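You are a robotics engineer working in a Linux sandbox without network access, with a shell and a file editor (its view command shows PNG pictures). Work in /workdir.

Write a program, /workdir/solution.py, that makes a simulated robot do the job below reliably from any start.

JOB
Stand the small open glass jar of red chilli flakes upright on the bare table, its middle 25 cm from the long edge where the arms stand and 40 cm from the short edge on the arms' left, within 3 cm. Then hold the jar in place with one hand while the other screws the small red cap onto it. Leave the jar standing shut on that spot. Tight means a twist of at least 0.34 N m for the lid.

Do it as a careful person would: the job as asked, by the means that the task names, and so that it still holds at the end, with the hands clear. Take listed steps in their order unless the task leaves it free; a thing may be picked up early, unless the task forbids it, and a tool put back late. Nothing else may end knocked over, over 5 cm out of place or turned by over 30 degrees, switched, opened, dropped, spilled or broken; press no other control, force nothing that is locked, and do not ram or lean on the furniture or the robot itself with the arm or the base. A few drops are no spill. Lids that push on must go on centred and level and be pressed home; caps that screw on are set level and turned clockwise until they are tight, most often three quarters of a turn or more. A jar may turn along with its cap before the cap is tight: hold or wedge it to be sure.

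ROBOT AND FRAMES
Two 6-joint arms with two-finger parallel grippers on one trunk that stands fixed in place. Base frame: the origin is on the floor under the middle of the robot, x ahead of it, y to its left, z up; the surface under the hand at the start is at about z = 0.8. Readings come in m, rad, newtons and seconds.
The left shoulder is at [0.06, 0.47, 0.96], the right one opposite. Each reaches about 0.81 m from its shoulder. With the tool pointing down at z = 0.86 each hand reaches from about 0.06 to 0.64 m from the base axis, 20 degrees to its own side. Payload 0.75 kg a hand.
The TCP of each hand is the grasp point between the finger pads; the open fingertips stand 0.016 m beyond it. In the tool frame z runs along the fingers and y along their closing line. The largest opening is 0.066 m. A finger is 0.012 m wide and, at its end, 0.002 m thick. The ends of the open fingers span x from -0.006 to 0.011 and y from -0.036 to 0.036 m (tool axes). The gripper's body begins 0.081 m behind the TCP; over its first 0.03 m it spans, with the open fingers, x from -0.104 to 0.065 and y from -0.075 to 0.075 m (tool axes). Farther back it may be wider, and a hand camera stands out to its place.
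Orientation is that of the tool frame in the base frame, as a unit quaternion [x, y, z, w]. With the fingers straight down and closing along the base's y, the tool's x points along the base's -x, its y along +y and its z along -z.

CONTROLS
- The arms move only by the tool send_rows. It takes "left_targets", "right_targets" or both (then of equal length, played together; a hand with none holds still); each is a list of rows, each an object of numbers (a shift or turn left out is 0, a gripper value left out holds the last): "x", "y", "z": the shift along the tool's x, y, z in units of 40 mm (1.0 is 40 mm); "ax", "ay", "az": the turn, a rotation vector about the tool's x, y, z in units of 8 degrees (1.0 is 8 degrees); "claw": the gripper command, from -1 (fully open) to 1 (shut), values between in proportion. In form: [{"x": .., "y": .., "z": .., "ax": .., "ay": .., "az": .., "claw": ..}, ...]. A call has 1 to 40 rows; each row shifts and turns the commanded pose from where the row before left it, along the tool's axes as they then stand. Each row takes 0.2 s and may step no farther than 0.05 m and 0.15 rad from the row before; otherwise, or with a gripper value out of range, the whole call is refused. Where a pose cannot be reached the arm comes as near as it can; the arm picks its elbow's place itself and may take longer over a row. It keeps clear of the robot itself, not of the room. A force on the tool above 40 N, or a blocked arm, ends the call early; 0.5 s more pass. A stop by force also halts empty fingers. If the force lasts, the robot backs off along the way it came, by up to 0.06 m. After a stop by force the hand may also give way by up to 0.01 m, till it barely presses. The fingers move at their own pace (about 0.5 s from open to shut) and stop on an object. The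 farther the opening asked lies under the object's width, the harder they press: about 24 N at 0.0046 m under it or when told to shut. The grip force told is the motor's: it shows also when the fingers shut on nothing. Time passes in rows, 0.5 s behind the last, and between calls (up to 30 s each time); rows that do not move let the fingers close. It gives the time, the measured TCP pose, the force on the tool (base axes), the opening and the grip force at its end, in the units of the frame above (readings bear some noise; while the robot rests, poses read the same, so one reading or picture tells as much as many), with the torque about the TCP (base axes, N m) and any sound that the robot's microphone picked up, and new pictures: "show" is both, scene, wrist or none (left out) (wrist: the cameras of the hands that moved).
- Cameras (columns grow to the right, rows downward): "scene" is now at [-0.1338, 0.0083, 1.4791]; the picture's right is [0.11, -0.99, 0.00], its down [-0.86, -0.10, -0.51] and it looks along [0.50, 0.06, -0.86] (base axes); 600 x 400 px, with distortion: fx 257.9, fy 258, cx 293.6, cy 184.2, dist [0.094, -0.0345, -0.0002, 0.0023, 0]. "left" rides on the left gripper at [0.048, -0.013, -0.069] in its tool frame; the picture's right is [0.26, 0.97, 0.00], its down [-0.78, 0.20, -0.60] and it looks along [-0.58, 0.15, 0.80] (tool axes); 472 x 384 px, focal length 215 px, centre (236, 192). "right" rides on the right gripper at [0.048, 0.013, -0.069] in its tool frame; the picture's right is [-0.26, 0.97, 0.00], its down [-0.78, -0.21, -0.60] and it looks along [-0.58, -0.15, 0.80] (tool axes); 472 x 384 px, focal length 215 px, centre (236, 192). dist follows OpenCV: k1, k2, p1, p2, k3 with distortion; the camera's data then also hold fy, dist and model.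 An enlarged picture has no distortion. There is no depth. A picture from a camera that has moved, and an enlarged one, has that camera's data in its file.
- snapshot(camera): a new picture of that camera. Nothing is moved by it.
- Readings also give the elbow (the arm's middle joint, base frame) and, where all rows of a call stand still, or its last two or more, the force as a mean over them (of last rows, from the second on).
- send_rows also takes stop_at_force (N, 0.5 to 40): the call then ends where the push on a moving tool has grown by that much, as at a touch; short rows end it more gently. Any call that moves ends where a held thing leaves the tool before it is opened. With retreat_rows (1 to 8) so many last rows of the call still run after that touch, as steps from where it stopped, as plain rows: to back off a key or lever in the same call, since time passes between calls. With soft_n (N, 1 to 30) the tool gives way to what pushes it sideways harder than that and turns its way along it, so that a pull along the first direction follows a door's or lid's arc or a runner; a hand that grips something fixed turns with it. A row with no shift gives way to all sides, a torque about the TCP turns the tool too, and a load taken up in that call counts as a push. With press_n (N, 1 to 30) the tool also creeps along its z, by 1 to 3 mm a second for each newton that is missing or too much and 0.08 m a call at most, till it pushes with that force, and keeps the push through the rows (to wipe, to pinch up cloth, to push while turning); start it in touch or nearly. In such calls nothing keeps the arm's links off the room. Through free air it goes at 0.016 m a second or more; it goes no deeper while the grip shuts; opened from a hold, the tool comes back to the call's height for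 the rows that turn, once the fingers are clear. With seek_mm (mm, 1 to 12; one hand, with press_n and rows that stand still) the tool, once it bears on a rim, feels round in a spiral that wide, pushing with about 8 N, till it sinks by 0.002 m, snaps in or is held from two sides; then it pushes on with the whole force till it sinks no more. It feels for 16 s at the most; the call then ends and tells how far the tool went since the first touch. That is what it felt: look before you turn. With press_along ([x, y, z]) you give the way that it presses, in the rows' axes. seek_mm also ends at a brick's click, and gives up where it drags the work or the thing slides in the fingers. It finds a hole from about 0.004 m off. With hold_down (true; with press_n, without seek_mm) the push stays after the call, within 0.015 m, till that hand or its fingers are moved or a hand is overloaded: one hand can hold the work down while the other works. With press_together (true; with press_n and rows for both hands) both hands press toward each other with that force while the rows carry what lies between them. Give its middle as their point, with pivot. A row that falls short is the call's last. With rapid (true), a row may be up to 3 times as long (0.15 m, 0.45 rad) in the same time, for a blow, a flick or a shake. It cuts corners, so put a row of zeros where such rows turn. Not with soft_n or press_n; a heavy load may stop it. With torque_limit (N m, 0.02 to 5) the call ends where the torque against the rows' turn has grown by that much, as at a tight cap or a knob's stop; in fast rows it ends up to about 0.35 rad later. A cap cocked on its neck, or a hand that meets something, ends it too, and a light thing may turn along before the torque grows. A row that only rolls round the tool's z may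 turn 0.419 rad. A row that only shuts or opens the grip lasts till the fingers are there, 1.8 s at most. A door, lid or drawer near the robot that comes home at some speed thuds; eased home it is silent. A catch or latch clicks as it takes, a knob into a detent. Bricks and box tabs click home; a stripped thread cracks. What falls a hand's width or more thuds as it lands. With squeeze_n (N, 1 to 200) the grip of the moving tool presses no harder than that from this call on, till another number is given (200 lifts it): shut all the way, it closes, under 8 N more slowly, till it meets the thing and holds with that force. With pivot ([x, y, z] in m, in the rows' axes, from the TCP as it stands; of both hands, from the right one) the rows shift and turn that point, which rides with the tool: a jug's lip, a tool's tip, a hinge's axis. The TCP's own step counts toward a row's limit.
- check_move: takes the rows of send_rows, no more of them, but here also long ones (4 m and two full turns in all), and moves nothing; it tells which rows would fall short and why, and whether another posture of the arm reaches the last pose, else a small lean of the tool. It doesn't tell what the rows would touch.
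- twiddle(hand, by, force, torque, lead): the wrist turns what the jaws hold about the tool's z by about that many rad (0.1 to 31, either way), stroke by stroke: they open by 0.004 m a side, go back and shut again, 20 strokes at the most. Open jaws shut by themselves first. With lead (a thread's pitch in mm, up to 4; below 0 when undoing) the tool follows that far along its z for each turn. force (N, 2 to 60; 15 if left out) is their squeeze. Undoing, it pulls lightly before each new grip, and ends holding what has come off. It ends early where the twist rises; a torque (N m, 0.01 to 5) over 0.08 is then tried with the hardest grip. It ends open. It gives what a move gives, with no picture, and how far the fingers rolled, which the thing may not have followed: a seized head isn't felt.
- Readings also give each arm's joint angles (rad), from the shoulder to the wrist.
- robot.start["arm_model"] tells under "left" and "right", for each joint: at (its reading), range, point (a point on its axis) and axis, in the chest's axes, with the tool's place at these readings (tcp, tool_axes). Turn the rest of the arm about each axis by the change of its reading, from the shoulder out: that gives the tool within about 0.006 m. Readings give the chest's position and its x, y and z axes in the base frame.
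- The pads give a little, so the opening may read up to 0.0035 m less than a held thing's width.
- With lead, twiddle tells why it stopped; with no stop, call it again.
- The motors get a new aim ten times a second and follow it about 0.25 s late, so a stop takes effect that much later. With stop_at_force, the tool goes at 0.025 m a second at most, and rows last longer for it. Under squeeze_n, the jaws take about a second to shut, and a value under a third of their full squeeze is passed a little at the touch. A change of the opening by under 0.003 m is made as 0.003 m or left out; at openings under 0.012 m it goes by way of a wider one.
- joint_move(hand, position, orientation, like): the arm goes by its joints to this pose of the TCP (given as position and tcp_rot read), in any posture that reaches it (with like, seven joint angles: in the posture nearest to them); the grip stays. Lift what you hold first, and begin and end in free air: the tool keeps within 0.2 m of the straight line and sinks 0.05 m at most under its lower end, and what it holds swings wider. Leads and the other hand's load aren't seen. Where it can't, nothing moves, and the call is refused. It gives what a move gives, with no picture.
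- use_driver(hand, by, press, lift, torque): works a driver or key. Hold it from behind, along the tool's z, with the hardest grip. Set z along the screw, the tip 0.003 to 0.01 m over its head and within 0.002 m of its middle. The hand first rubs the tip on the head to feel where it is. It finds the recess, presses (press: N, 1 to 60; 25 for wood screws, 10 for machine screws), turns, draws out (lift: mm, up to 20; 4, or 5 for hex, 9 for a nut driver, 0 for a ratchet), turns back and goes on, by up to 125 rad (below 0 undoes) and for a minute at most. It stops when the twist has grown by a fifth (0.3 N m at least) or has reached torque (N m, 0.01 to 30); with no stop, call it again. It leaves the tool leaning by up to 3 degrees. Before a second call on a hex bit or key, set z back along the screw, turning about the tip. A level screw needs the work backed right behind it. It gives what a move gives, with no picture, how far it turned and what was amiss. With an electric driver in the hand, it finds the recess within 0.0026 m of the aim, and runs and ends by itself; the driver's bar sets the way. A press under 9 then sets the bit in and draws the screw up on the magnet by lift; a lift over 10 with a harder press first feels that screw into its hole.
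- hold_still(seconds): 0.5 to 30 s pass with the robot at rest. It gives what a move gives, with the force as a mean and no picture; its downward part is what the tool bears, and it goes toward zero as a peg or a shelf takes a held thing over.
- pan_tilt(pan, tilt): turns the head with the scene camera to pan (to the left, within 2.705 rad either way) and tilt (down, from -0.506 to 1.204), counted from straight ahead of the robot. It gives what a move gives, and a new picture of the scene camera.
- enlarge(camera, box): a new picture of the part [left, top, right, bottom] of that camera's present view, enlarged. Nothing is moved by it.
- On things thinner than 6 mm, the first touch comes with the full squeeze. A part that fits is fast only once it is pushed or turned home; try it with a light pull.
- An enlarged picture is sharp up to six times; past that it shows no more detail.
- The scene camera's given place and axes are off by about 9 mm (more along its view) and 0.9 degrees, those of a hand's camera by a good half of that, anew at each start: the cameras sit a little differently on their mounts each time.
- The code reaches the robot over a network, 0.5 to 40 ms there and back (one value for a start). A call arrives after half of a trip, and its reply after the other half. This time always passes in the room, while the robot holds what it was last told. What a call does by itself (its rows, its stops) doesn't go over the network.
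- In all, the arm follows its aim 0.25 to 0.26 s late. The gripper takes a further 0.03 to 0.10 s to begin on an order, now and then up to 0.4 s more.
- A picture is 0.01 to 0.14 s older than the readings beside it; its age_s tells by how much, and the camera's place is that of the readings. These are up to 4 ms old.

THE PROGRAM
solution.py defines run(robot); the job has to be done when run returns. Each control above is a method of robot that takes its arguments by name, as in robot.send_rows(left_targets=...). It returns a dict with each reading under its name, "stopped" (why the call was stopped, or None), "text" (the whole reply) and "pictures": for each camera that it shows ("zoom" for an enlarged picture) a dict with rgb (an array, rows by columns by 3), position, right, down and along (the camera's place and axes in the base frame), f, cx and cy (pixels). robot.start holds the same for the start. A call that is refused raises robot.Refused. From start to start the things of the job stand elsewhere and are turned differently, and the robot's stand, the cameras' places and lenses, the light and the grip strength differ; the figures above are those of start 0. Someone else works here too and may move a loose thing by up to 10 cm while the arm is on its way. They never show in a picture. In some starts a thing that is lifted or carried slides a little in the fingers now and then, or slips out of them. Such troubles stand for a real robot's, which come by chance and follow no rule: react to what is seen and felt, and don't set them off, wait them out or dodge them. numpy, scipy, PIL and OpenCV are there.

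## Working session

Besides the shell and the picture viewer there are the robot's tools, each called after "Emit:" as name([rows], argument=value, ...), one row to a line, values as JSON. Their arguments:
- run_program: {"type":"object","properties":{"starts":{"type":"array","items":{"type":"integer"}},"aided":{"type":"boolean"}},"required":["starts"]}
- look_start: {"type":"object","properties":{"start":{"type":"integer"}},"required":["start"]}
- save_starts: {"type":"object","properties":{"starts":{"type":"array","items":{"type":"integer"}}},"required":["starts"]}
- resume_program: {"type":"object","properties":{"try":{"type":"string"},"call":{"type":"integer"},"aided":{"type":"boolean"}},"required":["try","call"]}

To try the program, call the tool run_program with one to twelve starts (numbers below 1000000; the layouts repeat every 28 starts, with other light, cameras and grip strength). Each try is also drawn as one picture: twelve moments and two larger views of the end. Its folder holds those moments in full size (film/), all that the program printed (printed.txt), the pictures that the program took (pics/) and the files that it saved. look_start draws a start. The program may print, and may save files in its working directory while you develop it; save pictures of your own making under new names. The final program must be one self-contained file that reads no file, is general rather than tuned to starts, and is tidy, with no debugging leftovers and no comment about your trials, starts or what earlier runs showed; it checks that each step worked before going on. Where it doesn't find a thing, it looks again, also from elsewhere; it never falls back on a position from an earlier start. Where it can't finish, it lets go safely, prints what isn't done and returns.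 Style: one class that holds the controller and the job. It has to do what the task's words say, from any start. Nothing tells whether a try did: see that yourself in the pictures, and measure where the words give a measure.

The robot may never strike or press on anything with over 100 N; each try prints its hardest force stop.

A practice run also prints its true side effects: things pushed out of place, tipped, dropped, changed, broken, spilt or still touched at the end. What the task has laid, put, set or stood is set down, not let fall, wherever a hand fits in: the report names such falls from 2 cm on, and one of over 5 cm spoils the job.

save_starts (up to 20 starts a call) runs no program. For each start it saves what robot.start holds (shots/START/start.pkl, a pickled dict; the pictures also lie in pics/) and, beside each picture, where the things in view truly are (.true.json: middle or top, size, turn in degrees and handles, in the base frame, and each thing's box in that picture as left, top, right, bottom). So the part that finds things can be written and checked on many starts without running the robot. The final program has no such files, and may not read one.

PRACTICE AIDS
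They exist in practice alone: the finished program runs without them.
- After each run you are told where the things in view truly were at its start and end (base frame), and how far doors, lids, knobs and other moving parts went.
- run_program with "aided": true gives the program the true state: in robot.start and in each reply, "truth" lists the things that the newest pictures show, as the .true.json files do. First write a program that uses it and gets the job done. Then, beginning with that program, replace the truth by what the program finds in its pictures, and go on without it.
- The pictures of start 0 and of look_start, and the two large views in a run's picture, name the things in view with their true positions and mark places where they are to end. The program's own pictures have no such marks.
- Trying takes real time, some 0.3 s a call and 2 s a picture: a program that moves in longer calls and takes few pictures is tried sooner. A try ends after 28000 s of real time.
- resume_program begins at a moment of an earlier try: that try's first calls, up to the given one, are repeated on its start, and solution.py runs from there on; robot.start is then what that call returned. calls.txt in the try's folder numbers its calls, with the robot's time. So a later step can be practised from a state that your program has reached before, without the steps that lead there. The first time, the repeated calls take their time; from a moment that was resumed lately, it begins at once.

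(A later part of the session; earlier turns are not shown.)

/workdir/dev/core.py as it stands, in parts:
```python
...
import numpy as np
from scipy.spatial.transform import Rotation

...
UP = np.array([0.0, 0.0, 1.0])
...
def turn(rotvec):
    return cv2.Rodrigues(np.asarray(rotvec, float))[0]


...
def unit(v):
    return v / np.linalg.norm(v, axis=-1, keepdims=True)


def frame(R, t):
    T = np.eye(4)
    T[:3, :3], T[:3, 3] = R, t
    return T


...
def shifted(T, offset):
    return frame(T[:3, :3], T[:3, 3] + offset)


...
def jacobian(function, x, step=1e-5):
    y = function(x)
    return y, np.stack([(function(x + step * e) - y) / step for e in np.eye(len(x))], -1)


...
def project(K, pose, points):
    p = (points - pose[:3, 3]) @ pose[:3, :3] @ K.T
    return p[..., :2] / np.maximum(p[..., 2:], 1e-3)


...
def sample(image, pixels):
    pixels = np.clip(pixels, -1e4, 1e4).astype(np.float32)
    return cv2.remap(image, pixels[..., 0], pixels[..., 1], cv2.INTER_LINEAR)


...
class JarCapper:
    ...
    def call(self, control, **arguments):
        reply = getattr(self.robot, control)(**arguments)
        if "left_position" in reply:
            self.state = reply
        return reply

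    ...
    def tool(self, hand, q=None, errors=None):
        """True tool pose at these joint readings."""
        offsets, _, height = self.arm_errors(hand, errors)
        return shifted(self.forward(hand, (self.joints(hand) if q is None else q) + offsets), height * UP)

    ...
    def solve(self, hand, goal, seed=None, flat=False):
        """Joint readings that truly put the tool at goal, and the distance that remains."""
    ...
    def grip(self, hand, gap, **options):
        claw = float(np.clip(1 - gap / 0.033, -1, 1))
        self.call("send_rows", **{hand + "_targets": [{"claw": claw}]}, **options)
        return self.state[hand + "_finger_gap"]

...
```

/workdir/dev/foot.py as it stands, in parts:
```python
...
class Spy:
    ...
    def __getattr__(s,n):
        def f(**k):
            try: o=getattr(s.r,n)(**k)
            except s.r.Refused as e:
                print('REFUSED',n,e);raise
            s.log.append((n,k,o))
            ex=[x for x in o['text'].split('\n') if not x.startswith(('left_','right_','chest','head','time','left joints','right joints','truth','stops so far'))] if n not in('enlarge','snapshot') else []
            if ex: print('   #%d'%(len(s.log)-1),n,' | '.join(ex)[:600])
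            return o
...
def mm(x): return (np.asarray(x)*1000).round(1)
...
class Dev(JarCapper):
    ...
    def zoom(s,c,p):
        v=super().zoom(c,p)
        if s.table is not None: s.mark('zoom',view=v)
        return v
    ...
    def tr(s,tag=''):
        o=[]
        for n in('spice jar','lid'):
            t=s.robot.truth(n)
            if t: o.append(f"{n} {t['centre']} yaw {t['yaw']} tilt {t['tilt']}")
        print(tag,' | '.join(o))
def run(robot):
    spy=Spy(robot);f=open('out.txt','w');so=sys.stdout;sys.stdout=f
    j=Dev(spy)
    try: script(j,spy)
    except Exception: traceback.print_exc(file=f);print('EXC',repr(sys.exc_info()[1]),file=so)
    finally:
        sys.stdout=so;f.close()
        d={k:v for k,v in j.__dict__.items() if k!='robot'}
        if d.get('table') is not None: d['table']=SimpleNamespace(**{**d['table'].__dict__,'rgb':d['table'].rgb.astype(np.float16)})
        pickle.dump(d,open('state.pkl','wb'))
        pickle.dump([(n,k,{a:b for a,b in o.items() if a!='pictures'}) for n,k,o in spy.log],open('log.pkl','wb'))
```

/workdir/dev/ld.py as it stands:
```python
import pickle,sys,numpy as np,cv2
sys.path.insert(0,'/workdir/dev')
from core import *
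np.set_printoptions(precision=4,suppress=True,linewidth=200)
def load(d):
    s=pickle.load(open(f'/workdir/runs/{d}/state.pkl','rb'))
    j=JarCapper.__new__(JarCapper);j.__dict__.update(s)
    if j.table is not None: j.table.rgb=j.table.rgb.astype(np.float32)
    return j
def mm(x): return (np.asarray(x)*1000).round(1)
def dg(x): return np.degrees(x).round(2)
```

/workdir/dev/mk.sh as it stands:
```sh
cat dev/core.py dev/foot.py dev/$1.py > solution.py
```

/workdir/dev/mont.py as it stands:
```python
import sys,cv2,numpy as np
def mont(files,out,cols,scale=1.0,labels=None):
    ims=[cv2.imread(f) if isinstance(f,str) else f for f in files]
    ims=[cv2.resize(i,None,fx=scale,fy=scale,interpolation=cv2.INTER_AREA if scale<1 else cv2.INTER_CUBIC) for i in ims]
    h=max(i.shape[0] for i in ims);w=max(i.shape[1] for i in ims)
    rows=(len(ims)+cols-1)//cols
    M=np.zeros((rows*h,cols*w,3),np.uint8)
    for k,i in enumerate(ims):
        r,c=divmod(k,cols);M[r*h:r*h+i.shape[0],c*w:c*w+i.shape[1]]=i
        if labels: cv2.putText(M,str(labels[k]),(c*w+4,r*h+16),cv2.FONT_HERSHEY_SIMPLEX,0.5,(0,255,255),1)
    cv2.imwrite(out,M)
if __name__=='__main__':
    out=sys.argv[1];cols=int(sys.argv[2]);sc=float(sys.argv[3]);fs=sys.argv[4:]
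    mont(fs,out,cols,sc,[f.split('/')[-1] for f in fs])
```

```bash
cd /workdir; cat >> dev/foot.py <<'E'
def restore(j,d):
    s=pickle.load(open(f'/workdir/runs/{d}/state.pkl','rb'));st=j.state;j.__dict__.update(s);j.state=st;j.marks=[]
    j.table.rgb=j.table.rgb.astype(np.float32)
E
python3 - <<'E'
s=open('/workdir/dev/foot.py').read()
s=s.replace("    j=Dev(spy)\n","""    if 'arm_model' not in robot.start or 'left' not in robot.start.get('pictures',{}) or 'right' not in robot.start['pictures']:
        j=Dev.__new__(Dev);j.robot=spy;j.state=robot.start
    else: j=Dev(spy)
""")
s=s.replace("'left joints','right joints',","")
open('/workdir/dev/foot.py','w').write(s)
E
cat > dev/s4.py <<'E'
def st(j,tag):
    s=j.state;print(tag,'t',s['time'],'L',mm(j.tool('left')[:3,3]),'roll',s['left_joint angles'][6],'gap',s['left_finger_gap'],'F',s['left_wrist_force'],'M',s['left_torque'],'R',mm(j.tool('right')[:3,3]),s['right_wrist_force'],s['right_torque']);j.tr('      ')
def script(j,spy):
    restore(j,'010_start0');print(list(j.state))
    p=np.array([0.452,0.129,0.9]);st(j,'start')
    j.call('send_rows',left_targets=[{}]*6,press_n=6,seek_mm=3);st(j,'seek');j.zoom(p,6)
    for k in range(3):
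        j.call('send_rows',left_targets=[{'az':-1.5}]*2,press_n=6);st(j,'back')
    j.zoom(p,6)
    j.grip('left',0.05);st(j,'open');j.zoom(p,6)
    j.call('send_rows',left_targets=[{'az':-2.5}]*3);st(j,'rolled');j.zoom(p,3)
    j.call('twiddle',hand='left',by=3.0,force=25,torque=0.45,lead=3);st(j,'twiddle');j.zoom(p,6)
    j.call('twiddle',hand='left',by=6.0,force=25,torque=0.45,lead=3);st(j,'twiddle');j.zoom(p,6)
E
sh dev/mk.sh s4
```

```text
(no output)
```

Emit:
resume_program(try="010_start0", call=94, aided=true)

```text
start 0: the program ran to its end; ended at 187 s after 14 calls; force stops 0; side effects: spice chilli is still touched; picture: runs/011_start0/film.png
truly, at the start (base frame, m): spice jar middle [0.39, -0.19, 0.858], turned -90.0 degrees; plank table top [0.77, -0.39, 0.8], turned -90.0 degrees; lid middle [0.35, 0.07, 0.809], turned -90.0 degrees; cereal bowl middle [0.39, -0.19, 0.834], turned -90.0 degrees; onion piece middle [0.64, -0.282, 0.82], turned 49.0 degrees; onion piece middle [0.646, -0.308, 0.822], turned -90.0 degrees; onion piece middle [0.658, -0.259, 0.82], turned 47.0 degrees; onion piece middle [0.659, -0.277, 0.82], turned -90.0 degrees; onion piece middle [0.681, -0.256, 0.82], turned -149.0 degrees; onion piece middle [0.663, -0.381, 0.822], turned -90.0 degrees
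truly, at the end (base frame, m): spice jar middle [0.445, 0.112, 0.852], turned -125.0 degrees; plank table top [0.77, -0.39, 0.8], turned -90.0 degrees; kitchen scale tare button middle [0.524, 0.34, 0.819], slid to -0.0 (shut 0.0, open 0.002); lid middle [0.635, 0.287, 0.809], turned -90.0 degrees; kitchen scale middle [0.61, 0.395, 0.809], turned -90.0 degrees; cereal bowl middle [0.39, -0.19, 0.834], turned -90.0 degrees
truly, parts that move: kitchen scale tare button slides from 0 (shut) to 2 (open) mm: -0 at the start, -0 to -0 on the way, -0 at the end
```

```bash
cd /workdir; d=$(ls -d runs/* | tail -1); cat $d/out.txt | cut -c1-700; python3 dev/mont.py dev/m.png 3 0.8 $(ls $d/pics/*zoom.png | tail -6)
```

```text
['stopped', 'text', 'time', 'left_position', 'left_tcp_rot', 'left_wrist_force', 'left_mean force', 'left_torque', 'left_finger_gap', 'left_grasp_force', 'left_joint angles', 'left_elbow', 'right_position', 'right_tcp_rot', 'right_wrist_force', 'right_mean force', 'right_torque', 'right_finger_gap', 'right_grasp_force', 'right_joint angles', 'right_elbow', "right joints allow a turn about the tool's z of", 'chest position', 'chest axes', 'head pan, tilt', 'truth', 'pictures', 'arm_model']
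start t 133.9 L [451.4 125.4 925. ] roll 0.883 gap 0.0373 F [0.6, 0.1, -7.3] M [0.07, 0.07, 0.01] R [458.6 130.4 839.9] [-5.4, -8.0, 9.8] [-0.97, 0.74, 0.13]
       spice jar [0.452, 0.129, 0.85] yaw -73.0 tilt 0 | lid [0.452, 0.129, 0.916] yaw -90.0 tilt 0
   #1 send_rows left joints allow a turn about the tool's z of: [3.84, -2.094] | the left tool went since the first touch: [0.0007, -0.0001, 0.0004]
seek t 152.5 L [455.7 122.3 919.8] roll 0.878 gap 0.0374 F [1.2, -2.8, 22.0] M [0.73, 0.49, 0.18] R [460.7 129.4 839.9] [-1.5, -4.6, 8.1] [-0.29, 0.31, 0.02]
       spice jar [0.454, 0.128, 0.85] yaw -73.0 tilt 0 | lid [0.456, 0.125, 0.91] yaw -91.0 tilt 4
   #3 send_rows left joints allow a turn about the tool's z of: [4.363, -1.745]
back t 153.5 L [460.4 127.  919.6] roll 1.274 gap 0.0374 F [-14.1, 14.4, 5.0] M [-0.18, -0.19, -0.04] R [460.2 129.8 840. ] [-3.2, -7.1, 9.8] [-1.23, 0.98, 0.23]
       spice jar [0.453, 0.128, 0.85] yaw -73.0 tilt 0 | lid [0.461, 0.131, 0.91] yaw -67.0 tilt 4
   #4 send_rows left joints allow a turn about the tool's z of: [4.712, -1.222]
back t 154.4 L [463.7 132.  919.9] roll 1.684 gap 0.0374 F [-7.9, 13.1, 12.2] M [-0.1, 0.09, -0.22] R [460.9 129.4 840. ] [-2.6, -6.0, 8.6] [-0.33, 0.32, 0.04]
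       spice jar [0.453, 0.127, 0.85] yaw -72.0 tilt 1 | lid [0.463, 0.137, 0.911] yaw -44.0 tilt 3
   #5 send_rows left joints allow a turn about the tool's z of: [5.061, -0.873]
back t 155.4 L [465.4 135.3 920.1] roll 2.1 gap 0.0374 F [-1.0, 10.5, 16.9] M [-0.22, 0.08, -0.37] R [462.5 128.2 839.8] [-4.1, -8.5, 9.4] [-0.04, 0.53, 0.07]
       spice jar [0.455, 0.125, 0.851] yaw -72.0 tilt 4 | lid [0.463, 0.141, 0.911] yaw -20.0 tilt 2
   #7 send_rows left joints allow a turn about the tool's z of: [5.061, -0.873]
open t 157.2 L [464.8 135.8 920.1] roll 2.103 gap 0.0504 F [-3.9, 3.8, -2.2] M [-0.15, -0.07, -0.04] R [461.3 129.1 840.1] [-1.5, -5.2, 8.5] [-0.65, 0.7, 0.01]
       spice jar [0.454, 0.126, 0.851] yaw -72.0 tilt 3 | lid [0.637, 0.288, 0.81] yaw -99.0 tilt 176
   #9 send_rows left hand out of reach, approached as far as the arm can: row 3 (row 3: joint 6 at its end (1 is at the shoulder); short by 0.001 m and 0.105 rad) | left joints allow a turn about the tool's z of: [6.109, 0.0]
rolled t 158.4 L [457.8 124.2 911. ] roll 3.049 gap 0.0504 F [5.7, -3.7, 6.5] M [0.3, 0.23, -0.04] R [461.2 129.2 840.1] [-1.0, -5.0, 8.4] [-0.68, 0.65, 0.05]
       spice jar [0.454, 0.126, 0.851] yaw -71.0 tilt 3 | lid [0.635, 0.287, 0.809] yaw -90.0 tilt 180
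   #11 twiddle fingers rolled: 0.977 | strokes: 2 | stopped: the twist at the wrist rose to the torque asked for
twiddle t 173.6 L [452.  119.3 910.7] roll 1.628 gap 0.0512 F [11.3, -9.4, 3.6] M [0.33, 0.23, -0.08] R [460.4 130.  840. ] [-1.2, -2.2, 7.9] [-0.56, 0.44, 0.06]
       spice jar [0.446, 0.118, 0.851] yaw -112.0 tilt 4 | lid [0.635, 0.287, 0.809] yaw -90.0 tilt 180
   #13 twiddle fingers rolled: 0.175 | strokes: 2 | stopped: the twist at the wrist rose to the torque asked for
twiddle t 186.5 L [452.5 121.  911.1] roll 0.869 gap 0.0495 F [4.2, 1.2, 0.8] M [-0.07, -0.03, -0.02] R [461.8 129.3 840.3] [0.0, -2.6, 6.8] [0.22, 0.14, -0.02]
       spice jar [0.445, 0.112, 0.852] yaw -125.0 tilt 7 | lid [0.635, 0.287, 0.809] yaw -90.0 tilt 180
```

View /workdir/dev/m.png

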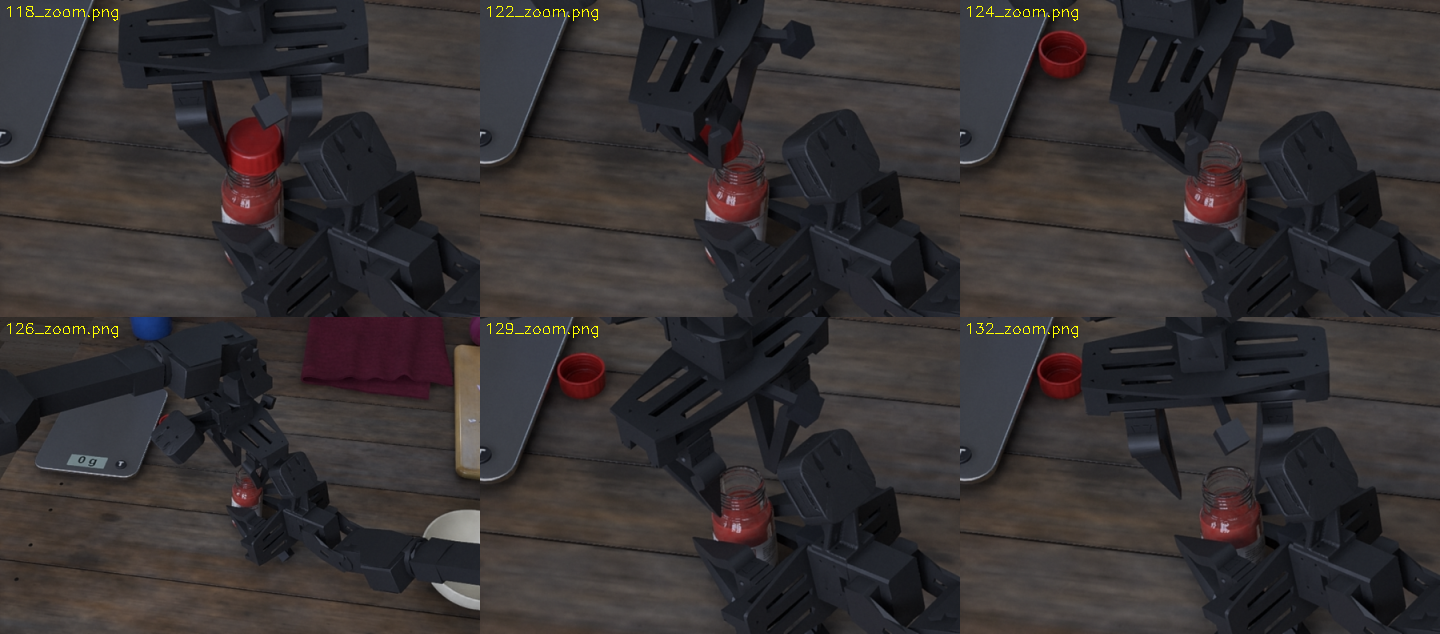

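```bash
cd /workdir; cat > dev/t.py <<'E'
import cv2,numpy as np
def c(f,x0,y0,x1,y1,s): 
    return cv2.resize(cv2.imread('/workdir/runs/'+f)[y0:y1,x0:x1],None,fx=s,fy=s,interpolation=cv2.INTER_CUBIC)
from mont import mont
ims=[c('010_start0/pics/053_zoom.png',240,110,380,310,3.5),c('010_start0/pics/111_zoom.png',240,130,380,330,3.5),c('010_start0/pics/113_right.png',90,30,360,384,2),c('011_start0/pics/124_zoom.png',60,10,160,110,4)]
ims=[np.clip(i*1.4,0,255).astype(np.uint8) for i in ims]
mont(ims[:3],'/workdir/dev/m.png',3,1.0)
E
cd dev; python3 t.py
```

```text
(no output)
```

View /workdir/dev/m.png

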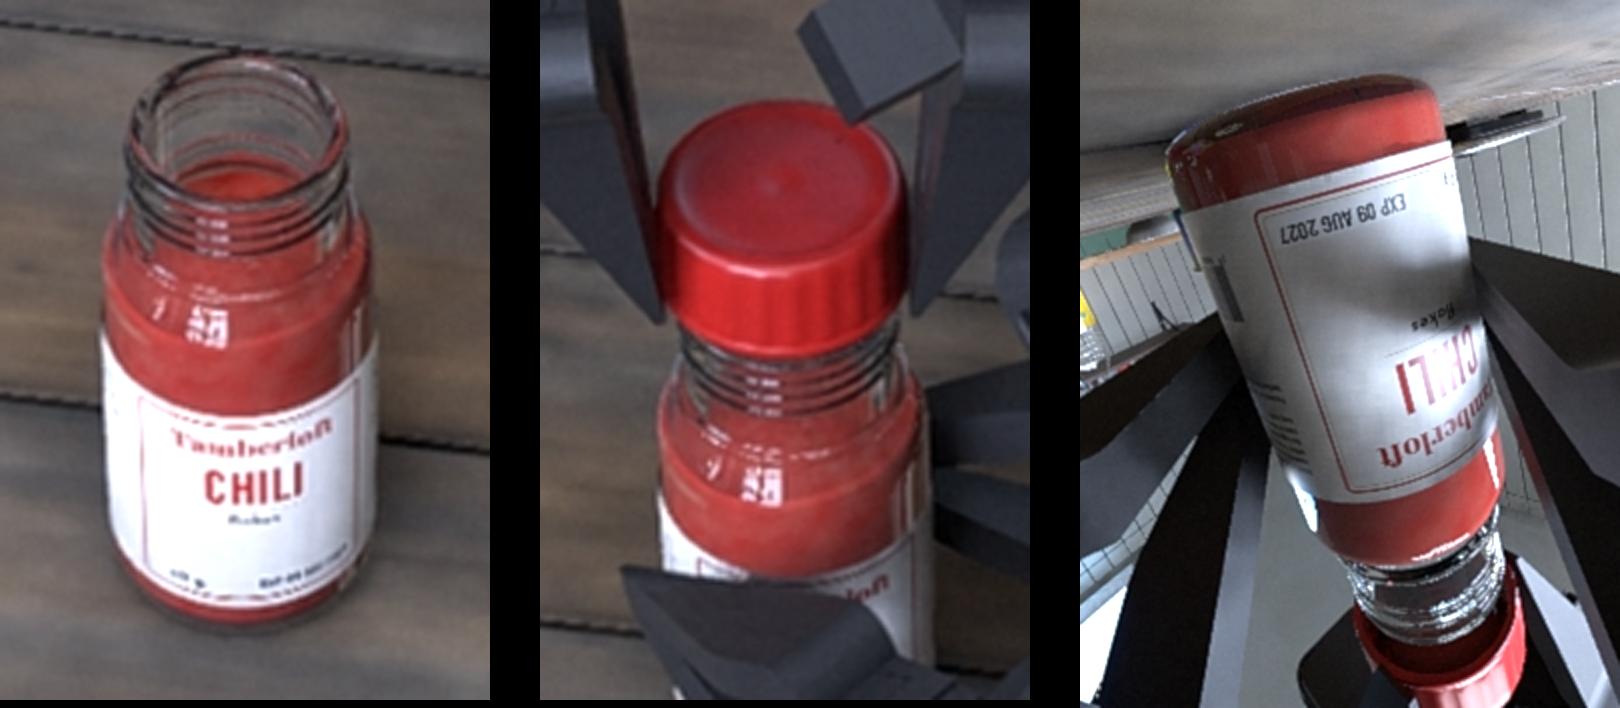

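```bash
cd /workdir; cat > dev/vis.py <<'E'
# Shapes as rings of (radius, height) over the middle of the foot; the rings span what looks red.
CAP = SimpleNamespace(rings=[(0.0195, 0.0), (0.0195, 0.016), (0.0178, 0.018)], label=None, height=0.018)
JAR = SimpleNamespace(rings=[(0.018, 0.003), (0.0203, 0.006), (0.0203, 0.068), (0.0185, 0.074)],
                      label=(0.0217, 0.010, 0.052), height=0.1)


def ring(radius, height, count=72):
    angle = np.arange(count) * 2 * np.pi / count
    return np.stack([radius * np.cos(angle), radius * np.sin(angle), np.full(count, height)], 1)


def place(T, points):
    return points @ T[:3, :3].T + T[:3, 3]


def redness(rgb):
    return rgb.astype(np.float32) @ np.float32([1, -1.5, 0.5])


def outline(shape, pose, view, count=90):
    """Points of the shape at which red ends in this view, and the picture's directions away from the red."""
    points = np.vstack([ring(*r) for r in shape.rings])
    pixels = project(view.K, view.pose, place(pose, points))
    hull = cv2.convexHull(pixels.astype(np.float32), returnPoints=False).ravel()
    hull = np.r_[hull, hull[0]]
    steps = np.diff(pixels[hull], axis=0)
    along = np.r_[0, np.cumsum(np.linalg.norm(steps, axis=1))]
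    at = (np.arange(count) + 0.5) * along[-1] / count
    normals = unit(steps[np.searchsorted(along, at) - 1] @ [[0, -1], [1, 0]])
    points = np.stack([np.interp(at, along, c) for c in points[hull].T], 1)
    if shape.label:
        radius, low, high = shape.label
        eye = place(np.linalg.inv(pose), view.pose[:3, 3])
        sight = points - eye
        a, b = (sight[:, :2] ** 2).sum(1), sight[:, :2] @ eye[:2]
        entry = eye[2] + sight[:, 2] * (-b - np.sqrt(np.maximum(b * b - a * (eye[:2] @ eye[:2] - radius ** 2), 0))) / a
        bare = (entry < low - 0.002) | (entry > high + 0.002)
        points, normals = points[bare], normals[bare]
        for height, inward in ((low, UP), (high, -UP)):
            edge = ring(radius, height)
            edge = edge[(unit(eye - edge)[:, :2] * edge[:, :2]).sum(1) > 0.25 * radius]
            here, onward, inside = (project(view.K, view.pose, place(pose, edge + 1e-3 * d))
                                    for d in (0, np.cross(UP, edge), inward))
            across = unit(onward - here) @ [[0, -1], [1, 0]]
            across *= np.sign((across * (inside - here)).sum(1))[:, None]
            points, normals = np.vstack([points, edge]), np.vstack([normals, across])
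    return points, normals


def find_edges(view, world, normals, reach):
    """Where red ends near these points: pixels, which of them are sound, and metres per pixel."""
    scale = np.linalg.norm(world.mean(0) - view.pose[:3, 3]) / view.K[0, 0]
    blur = max(1.0, 0.0003 / scale)
    pixels = project(view.K, view.pose, world)
    span = int(reach / scale / blur * 2) + 7
    steps = np.arange(-span, span + 1) * blur / 2
    sideways = (normals @ [[0, -1], [1, 0]])[:, None] * np.array([-blur, 0, blur])[:, None]
    grid = pixels[:, None, None] + normals[:, None, None] * steps[:, None, None] + sideways[:, None]
    colours = sample(view.rgb.astype(np.float32), grid.reshape(len(world), -1, 2)).reshape(len(world), -1, 3, 3).mean(2)
    red = redness(colours)
    drop = -gaussian_filter1d(red, 1.6, axis=1, order=1)
    k = 5 + np.argmax((drop / (1 + (steps * scale / reach) ** 2))[:, 5:-5], axis=1)
    rows = np.arange(len(k))
    before, peak, after = (drop[rows, k + d] for d in (-1, 0, 1))
    shift = np.clip(0.5 * (before - after) / np.minimum(before - 2 * peak + after, -1e-6), -1, 1)
    found = pixels + normals * (steps[k] + shift * blur / 2)[:, None]
    inner, outer = red[rows, k - 4], red[rows, k + 4]
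    sound = (inner > 0.3 * (colours[rows, k - 4, 0] + 20)) & (outer < 0.55 * inner)
    return found, sound & (found > 3).all(1) & (found < np.array(view.rgb.shape[1::-1]) - 4).all(1), scale


def fit(views, things, reach=0.006):
    """Refines the things' poses on their red outlines in all views at once.

    Each thing has shape, pose and spread (level, height, tilt), and gets support: the share of its outline seen.
    """
    starts, n = [t.pose for t in things], 5 * len(things)
    spreads = [np.array(t.spread)[[0, 0, 1, 2, 2]] for t in things] + [[0.0015] * 3] * len(views)
    prior, x = np.diag(np.concatenate(spreads) ** -2), np.zeros(n + 3 * len(views))

    def pose(i, x):
        d = x[5 * i:5 * i + 5]
        return frame(starts[i][:3, :3] @ turn([d[3], d[4], 0]), starts[i][:3, 3] + d[:3])

    for span in (reach, reach, reach / 2, 0.002, 0.001, 0.001):
        edges = []
        for j, view in enumerate(views):
            moved = SimpleNamespace(rgb=view.rgb, K=view.K, pose=shifted(view.pose, x[n + 3 * j:][:3]))
            for i, thing in enumerate(things):
                points, normals = outline(thing.shape, pose(i, x), moved)
                found, sound, scale = find_edges(moved, place(pose(i, x), points), normals, span)
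                edges.append((i, j, points[sound], normals[sound] * scale, found[sound], len(points)))

        def misses(x):
            return [((project(views[j].K, shifted(views[j].pose, x[n + 3 * j:][:3]), place(pose(i, x), points))
                      - found) * normals).sum(1) for i, j, points, normals, found, _ in edges]

        r0, J = jacobian(lambda x: np.concatenate(misses(x)), x)
        x0, width = x, 0.4 * span
        for _ in range(8):
            r = r0 + J @ (x - x0)
            w = (width / (width ** 2 + r ** 2)) ** 2 / 2
            x = x - np.linalg.solve(J.T @ (J * w[:, None]) + prior, J.T @ (w * r) + prior @ x)
    for i, thing in enumerate(things):
        thing.pose = pose(i, x)
        thing.support = [np.sum(np.abs(r) < 0.0006) / e[5] for e, r in zip(edges, misses(x)) if e[0] == i]
    fit.edges, fit.misses, fit.x = edges, misses(x), x
E
python3 - <<'E'
s=open('/workdir/dev/core.py').read()
s=s.replace("from scipy.spatial.transform","from scipy.ndimage import gaussian_filter1d\nfrom scipy.spatial.transform")
open('/workdir/dev/core.py','w').write(s)
s=open('/workdir/dev/ld.py').read()
s=s.replace("from core import *","from core import *\nexec(open('/workdir/dev/vis.py').read())")
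s+='''
def thing(shape,p,spread,R=np.eye(3)): return SimpleNamespace(shape=shape,pose=frame(R,p),spread=spread)
def draw(views,things,size=330):
    out=[]
    for j,v in enumerate(views):
        P=np.vstack([project(v.K,v.pose,place(t.pose,np.vstack([ring(0.025,-0.003),ring(0.025,t.shape.height+0.003)]))) for t in things])
        lo=np.maximum(P.min(0),0);hi=np.minimum(P.max(0),v.rgb.shape[1::-1]);c=(lo+hi)/2;s=size/max((hi-lo).max(),10)
        A=np.array([[s,0,size/2-s*c[0]],[0,s,size/2-s*c[1]]])
        im=cv2.warpAffine(np.clip(v.rgb[...,::-1]*1.3,0,255).astype(np.uint8),A,(size,size),flags=cv2.INTER_CUBIC)
        for e,r in zip(fit.edges,fit.misses):
            if e[1]!=j: continue
            for p,m in zip(e[4],r):
                cv2.circle(im,tuple(np.round(A@np.r_[p,1]).astype(int)),1,(0,255,0) if abs(m)<0.0003 else ((0,255,255) if m<0 else (255,200,0)),-1)
        out.append(im)
    return out
from mont import mont
'''
open('/workdir/dev/ld.py','w').write(s)
E
cat > dev/t.py <<'E'
from ld import *
import time
ims=[];lab=[]
j=load('010_start0')
for m in j.marks:
    if m['call']<40 and m['tag']!='zoom': continue
    v=m['view']
    for nm,sh,h in (('spice jar',JAR,0.05),('lid',CAP,0.009)):
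        t=m['truth'][nm]
        if not t: continue
        p=np.array(t['centre']);u=project(v.K,v.pose,p)
        if not(0<u[0]<v.rgb.shape[1] and 0<u[1]<v.rgb.shape[0]+30): continue
        th=thing(sh,p-[0,0,h],(0.005,0.002,0.02));t0=time.time()
        fit([v],[th])
        print(m['call'],m['tag'],nm,mm(th.pose[:3,3]+h*th.pose[:3,2]-p),dg(th.pose[:2,2]),np.round(th.support,2),'%.2f'%(time.time()-t0))
        ims+=draw([v],[th],260);lab.append('%d %s'%(m['call'],m['tag']))
mont(ims[:30],'/workdir/dev/m.png',6,1.0,lab)
E
cd dev; python3 t.py
```

```text
27 zoom spice jar [-1.  -1.2  0.3] [0.41 0.04] [0.33] 0.02
43 zoom spice jar [ 0.9 -1.9  0.6] [0.63 1.01] [0.39] 0.02
43 zoom lid [ 1.5 -1.2 -0.3] [-0.2   0.32] [0.39] 0.02
46 look_left spice jar [ 3.5 -0.6 -2. ] [0.74 0.05] [0.27] 0.01
46 look_left lid [ 2.1 -1.8 -0.8] [-0.01 -0.19] [0.92] 0.01
48 look_left spice jar [ 1.2 -2.6  0.2] [-0.11  0.  ] [0.29] 0.01
48 look_left lid [ 3.3 -1.2 -0.5] [-0.09  0.03] [1.] 0.01
50 look_left spice jar [ 1.1 -2.6  0.3] [-0.11  0.06] [0.27] 0.01
50 look_left lid [ 3.1 -1.1 -0.6] [-0.04 -0.09] [0.91] 0.01
51 zoom spice jar [ 5.2 -2.4  0.6] [ 0.3  -0.14] [0.03] 0.02
51 zoom lid [ 3.  -1.5 -1.2] [ 0.86 -0.33] [0.73] 0.01
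53 look_left spice jar [-0.9 -3.4  1.2] [0.05 0.22] [0.33] 0.01
53 look_left lid [ 3.  -1.4 -0.5] [-0.05 -0.21] [0.89] 0.01
55 zoom spice jar [ 1.6 -2.   0.3] [0.16 0.58] [0.34] 0.01
55 zoom lid [ 4.5 -3.3 -0.9] [0.37 0.19] [0.63] 0.01
59 look_right spice jar [ 3.1 -2.2 -0.2] [ 0.25 -0.41] [0.51] 0.02
59 look_right lid [ 5.6  3.  -0.7] [-0.52  0.16] [0.46] 0.01
74 zoom spice jar [ 5.1 -1.3  0.7] [ 0.25 -0.49] [0.32] 0.02
74 zoom lid [2.7 0.1 0.3] [ 0.03 -0.16] [0.36] 0.01
82 look_right spice jar [ 2.8 -2.8 -0.3] [-0.34  0.07] [0.47] 0.02
83 zoom spice jar [ 5.1 -1.3  0.8] [ 0.23 -0.43] [0.35] 0.02
83 zoom lid [2.7 0.1 0.3] [ 0.04 -0.23] [0.36] 0.01
86 look_left spice jar [ 2.4 -0.2 -0.2] [-0.09 -0.13] [0.28] 0.01
86 look_left lid [ 2.2 -2.2 -0.7] [-0.16 -0.08] [0.9] 0.01
87 zoom spice jar [ 5.3 -0.9  0.8] [ 0.31 -0.47] [0.36] 0.02
87 zoom lid [ 3.3 -2.  -0.7] [ 0.64 -0.08] [0.88] 0.01
92 zoom spice jar [ 5.3 -0.8  0.9] [ 0.33 -0.36] [0.36] 0.02
92 zoom lid [ 2.7 -1.5 -1.1] [ 0.61 -0.14] [0.86] 0.01
93 look_left spice jar [ 3.7  0.4 -0.7] [-0.07  0.11] [0.33] 0.01
93 look_left lid [ 2.5 -2.6 -0.2] [-0.19 -0.21] [0.88] 0.01
94 look_right spice jar [ 0.6 -6.6 -0.3] [0.03 0.24] [0.44] 0.02
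94 look_right lid [ 4.4 -2.  -1.1] [0.06 0.14] [0.28] 0.01
```

View /workdir/dev/m.png

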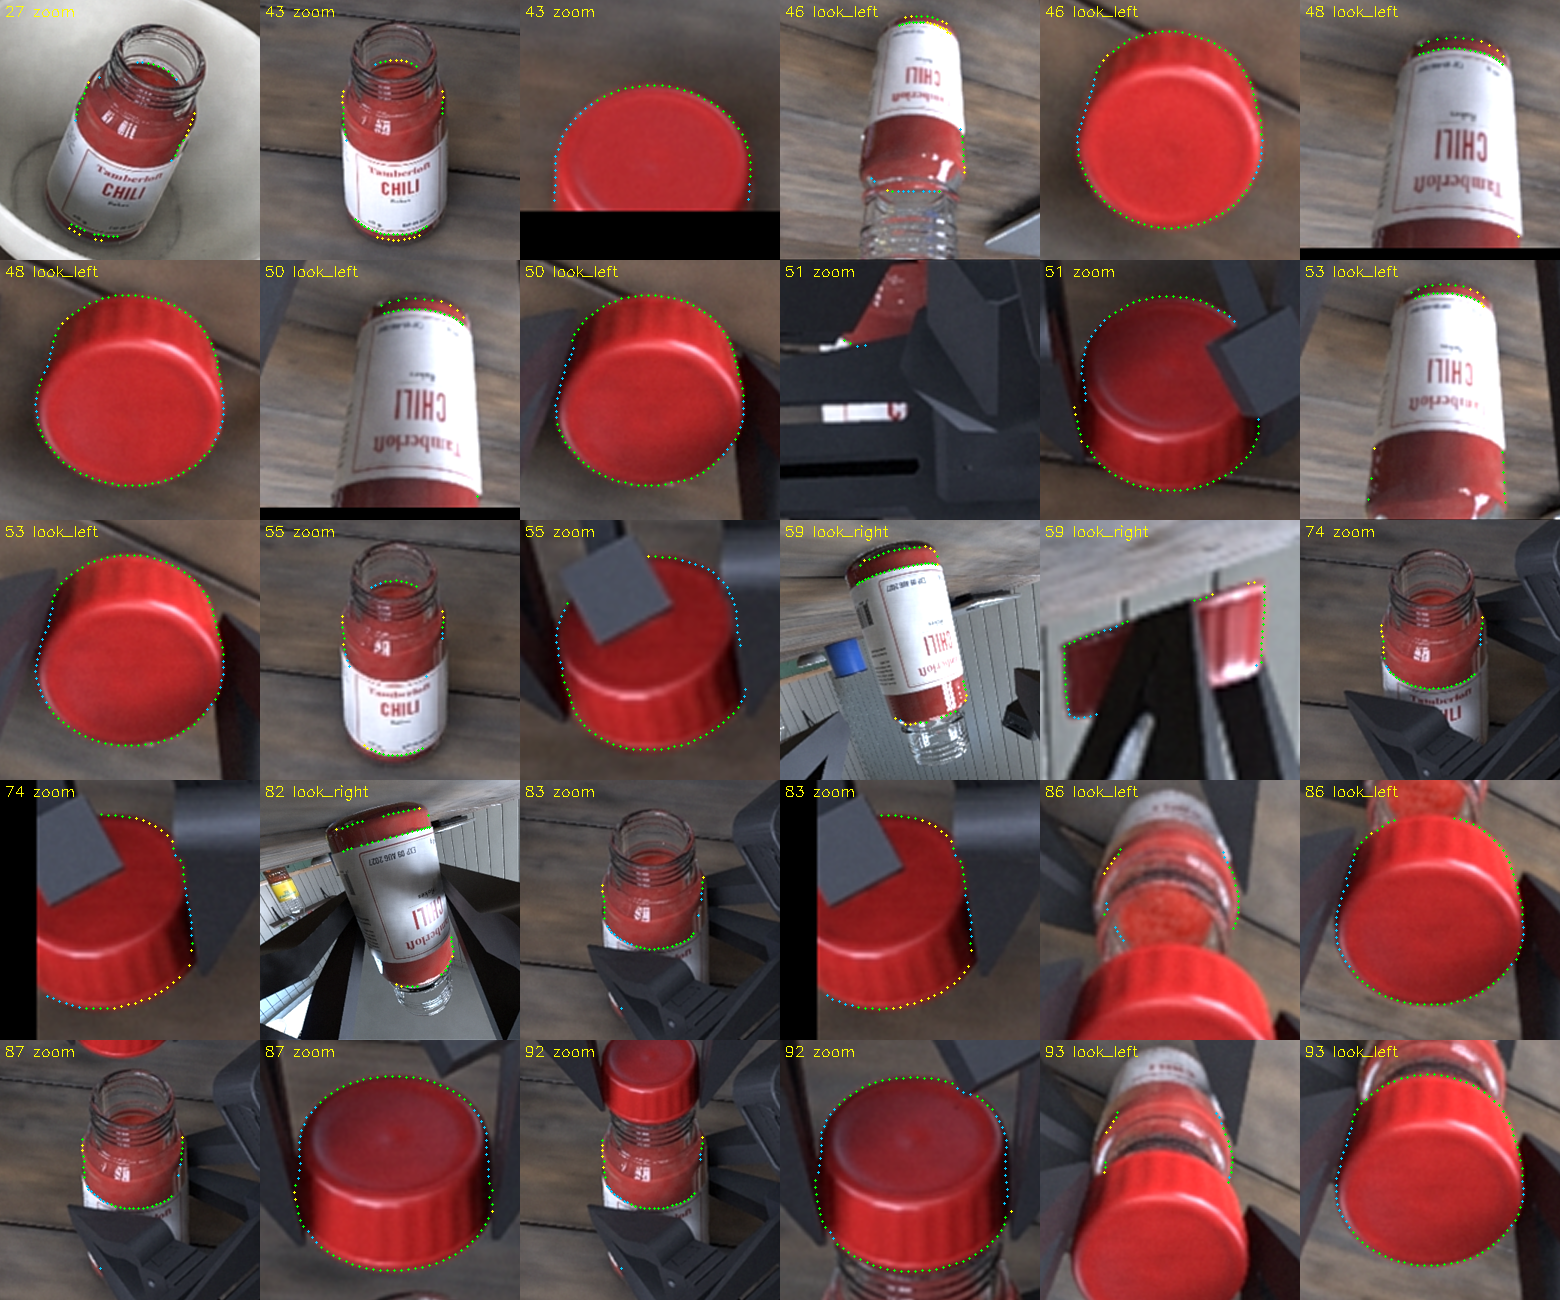

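```bash
cd /workdir; cat > dev/t.py <<'E'
from ld import *
ims=[]
j=load('010_start0')
for m in j.marks:
    if m['call'] not in (43,59,82,46): continue
    v=m['view'];p=np.array(m['truth']['spice jar']['centre'])+[0.0022,-0.002,-0.05]
    d=v.pose[:3,3]-p;d[2]=0;d=unit(d);s=np.cross(UP,d)
    zs=np.arange(0.108,-0.008,-0.00015);rs=np.arange(-0.026,0.026,0.00015);R,Z=np.meshgrid(rs,zs)
    front=np.sqrt(np.maximum(0.0215**2-R**2,0))
    im=sample(v.rgb,project(v.K,v.pose,p+R[...,None]*s+Z[...,None]*UP+front[...,None]*d))[...,::-1].copy()
    for z in np.arange(0,0.101,0.01):
        r=int((0.108-z)/0.00015);cv2.line(im,(0,r),(30,r),(0,255,0),1);cv2.line(im,(160,r),(185,r),(0,255,0),1);cv2.putText(im,'%d'%round(z*1000),(2,r-2),0,0.4,(0,255,255))
    ims.append(im)
mont(ims,'/workdir/dev/m.png',4,1.0)
E
cd dev; python3 t.py
```

```text
(no output)
```

View /workdir/dev/m.png

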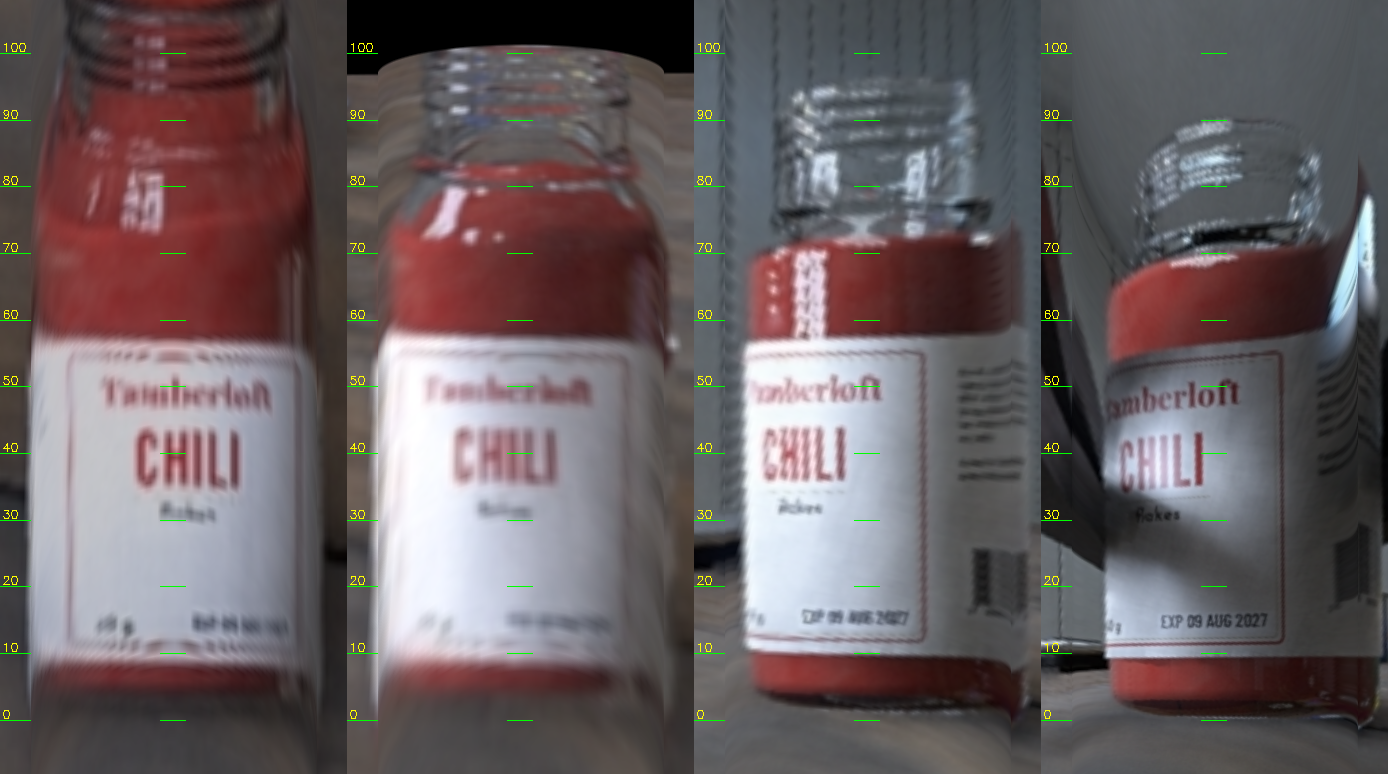

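```bash
cd /workdir; cat > dev/t.py <<'E'
from ld import *
import time
data={'jar':[],'cap':[]}
for d in ('008_start3','008_start11','008_start15','008_start22','009_start0','010_start0'):
  j=load(d)
  for m in j.marks:
    v=m['view']
    for nm,k,h in (('spice jar','jar',0.05),('lid','cap',0.009)):
        t=m['truth'][nm]
        if not t: continue
        p=np.array(t['centre']);u=project(v.K,v.pose,p)
        sc=np.linalg.norm(p-v.pose[:3,3])/v.K[0,0]
        if not(20<u[0]<v.rgb.shape[1]-20 and 20<u[1]<v.rgb.shape[0]-20) or sc>0.0008: continue
        data[k].append((v,p-[0,0,h],d,m['call'],m['tag']))
def mk(k,x):
    if k=='jar': return SimpleNamespace(rings=[(x[0],x[1]),(x[2],x[3]),(x[2],x[4]),(x[5],x[6])],label=(0.0217,x[7],x[8]),height=0.1)
    return SimpleNamespace(rings=[(x[0],0),(x[1],x[2]),(x[3],x[4])],label=None,height=0.018)
def score(k,x,keep=None):
    s=0;sh=mk(k,x)
    for i,(v,p,*_) in enumerate(data[k]):
        th=thing(sh,P[k][i],(0.005,0.002,0.02));fit([v],[th],0.003 if keep is None else 0.008)
        if keep is not None: keep.append((th,draw([v],[th],220)[0]))
        s+=np.exp(-(fit.misses[0]/0.0003)**2).sum()/fit.edges[0][5]
    return s/len(data[k])
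X={'jar':np.array([18,3,20.3,5,72,19,73.5,9.5,57])*1e-3,'cap':np.array([19.5,19.2,16,17.8,18])*1e-3}
P={k:[d[1] for d in data[k]] for k in data}
for k in data:
    keep=[];score(k,X[k],keep);good=[i for i,(t,_) in enumerate(keep) if t.support[0]>0.35]
    data[k]=[data[k][i] for i in good];P[k]=[keep[i][0].pose[:3,3] for i in good]
    x=X[k];best=score(k,x);print(k,len(good),len(keep),best)
    for st in (5e-4,5e-4,2e-4,2e-4):
        for i in range(len(x)):
            if (k,i) in (('jar',7),('cap',0)): continue
            for sg in (1,-1):
                y=x.copy();y[i]+=sg*st;s=score(k,y)
                if s>best: best,x=s,y;break
        print(k,mm(x),best)
    keep=[];score(k,x,keep)
    if k=='jar': mont([a for _,a in keep][:28],'/workdir/dev/m.png',7,1.0,['%s %d'%(d[2][9:],d[3]) for d in data[k]])
E
cd dev; time python3 t.py
```

```text
jar 25 36 0.3667440186118305
jar [18.5  2.5 20.8  4.5 71.5 19.  73.5  9.5 57. ] 0.43599468192543767
jar [18.   2.5 20.8  4.5 71.5 19.  73.   9.5 57. ] 0.4381436168431624
jar [18.   2.5 20.8  4.3 71.5 18.8 72.8  9.5 57. ] 0.44107347120170126
jar [18.   2.5 20.8  4.3 71.5 18.8 72.6  9.5 57. ] 0.4414653425667261
cap 21 25 0.7872775804897743
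cap [19.5 18.7 16.5 17.8 18. ] 0.8505914839980739
cap [19.5 18.7 16.5 17.8 18. ] 0.8505914839980739
cap [19.5 18.7 16.5 17.6 18. ] 0.8511959508752321
cap [19.5 18.7 16.3 17.6 18. ] 0.851976543001097
real	0m29.119s
user	0m28.557s
sys	0m0.229s
```

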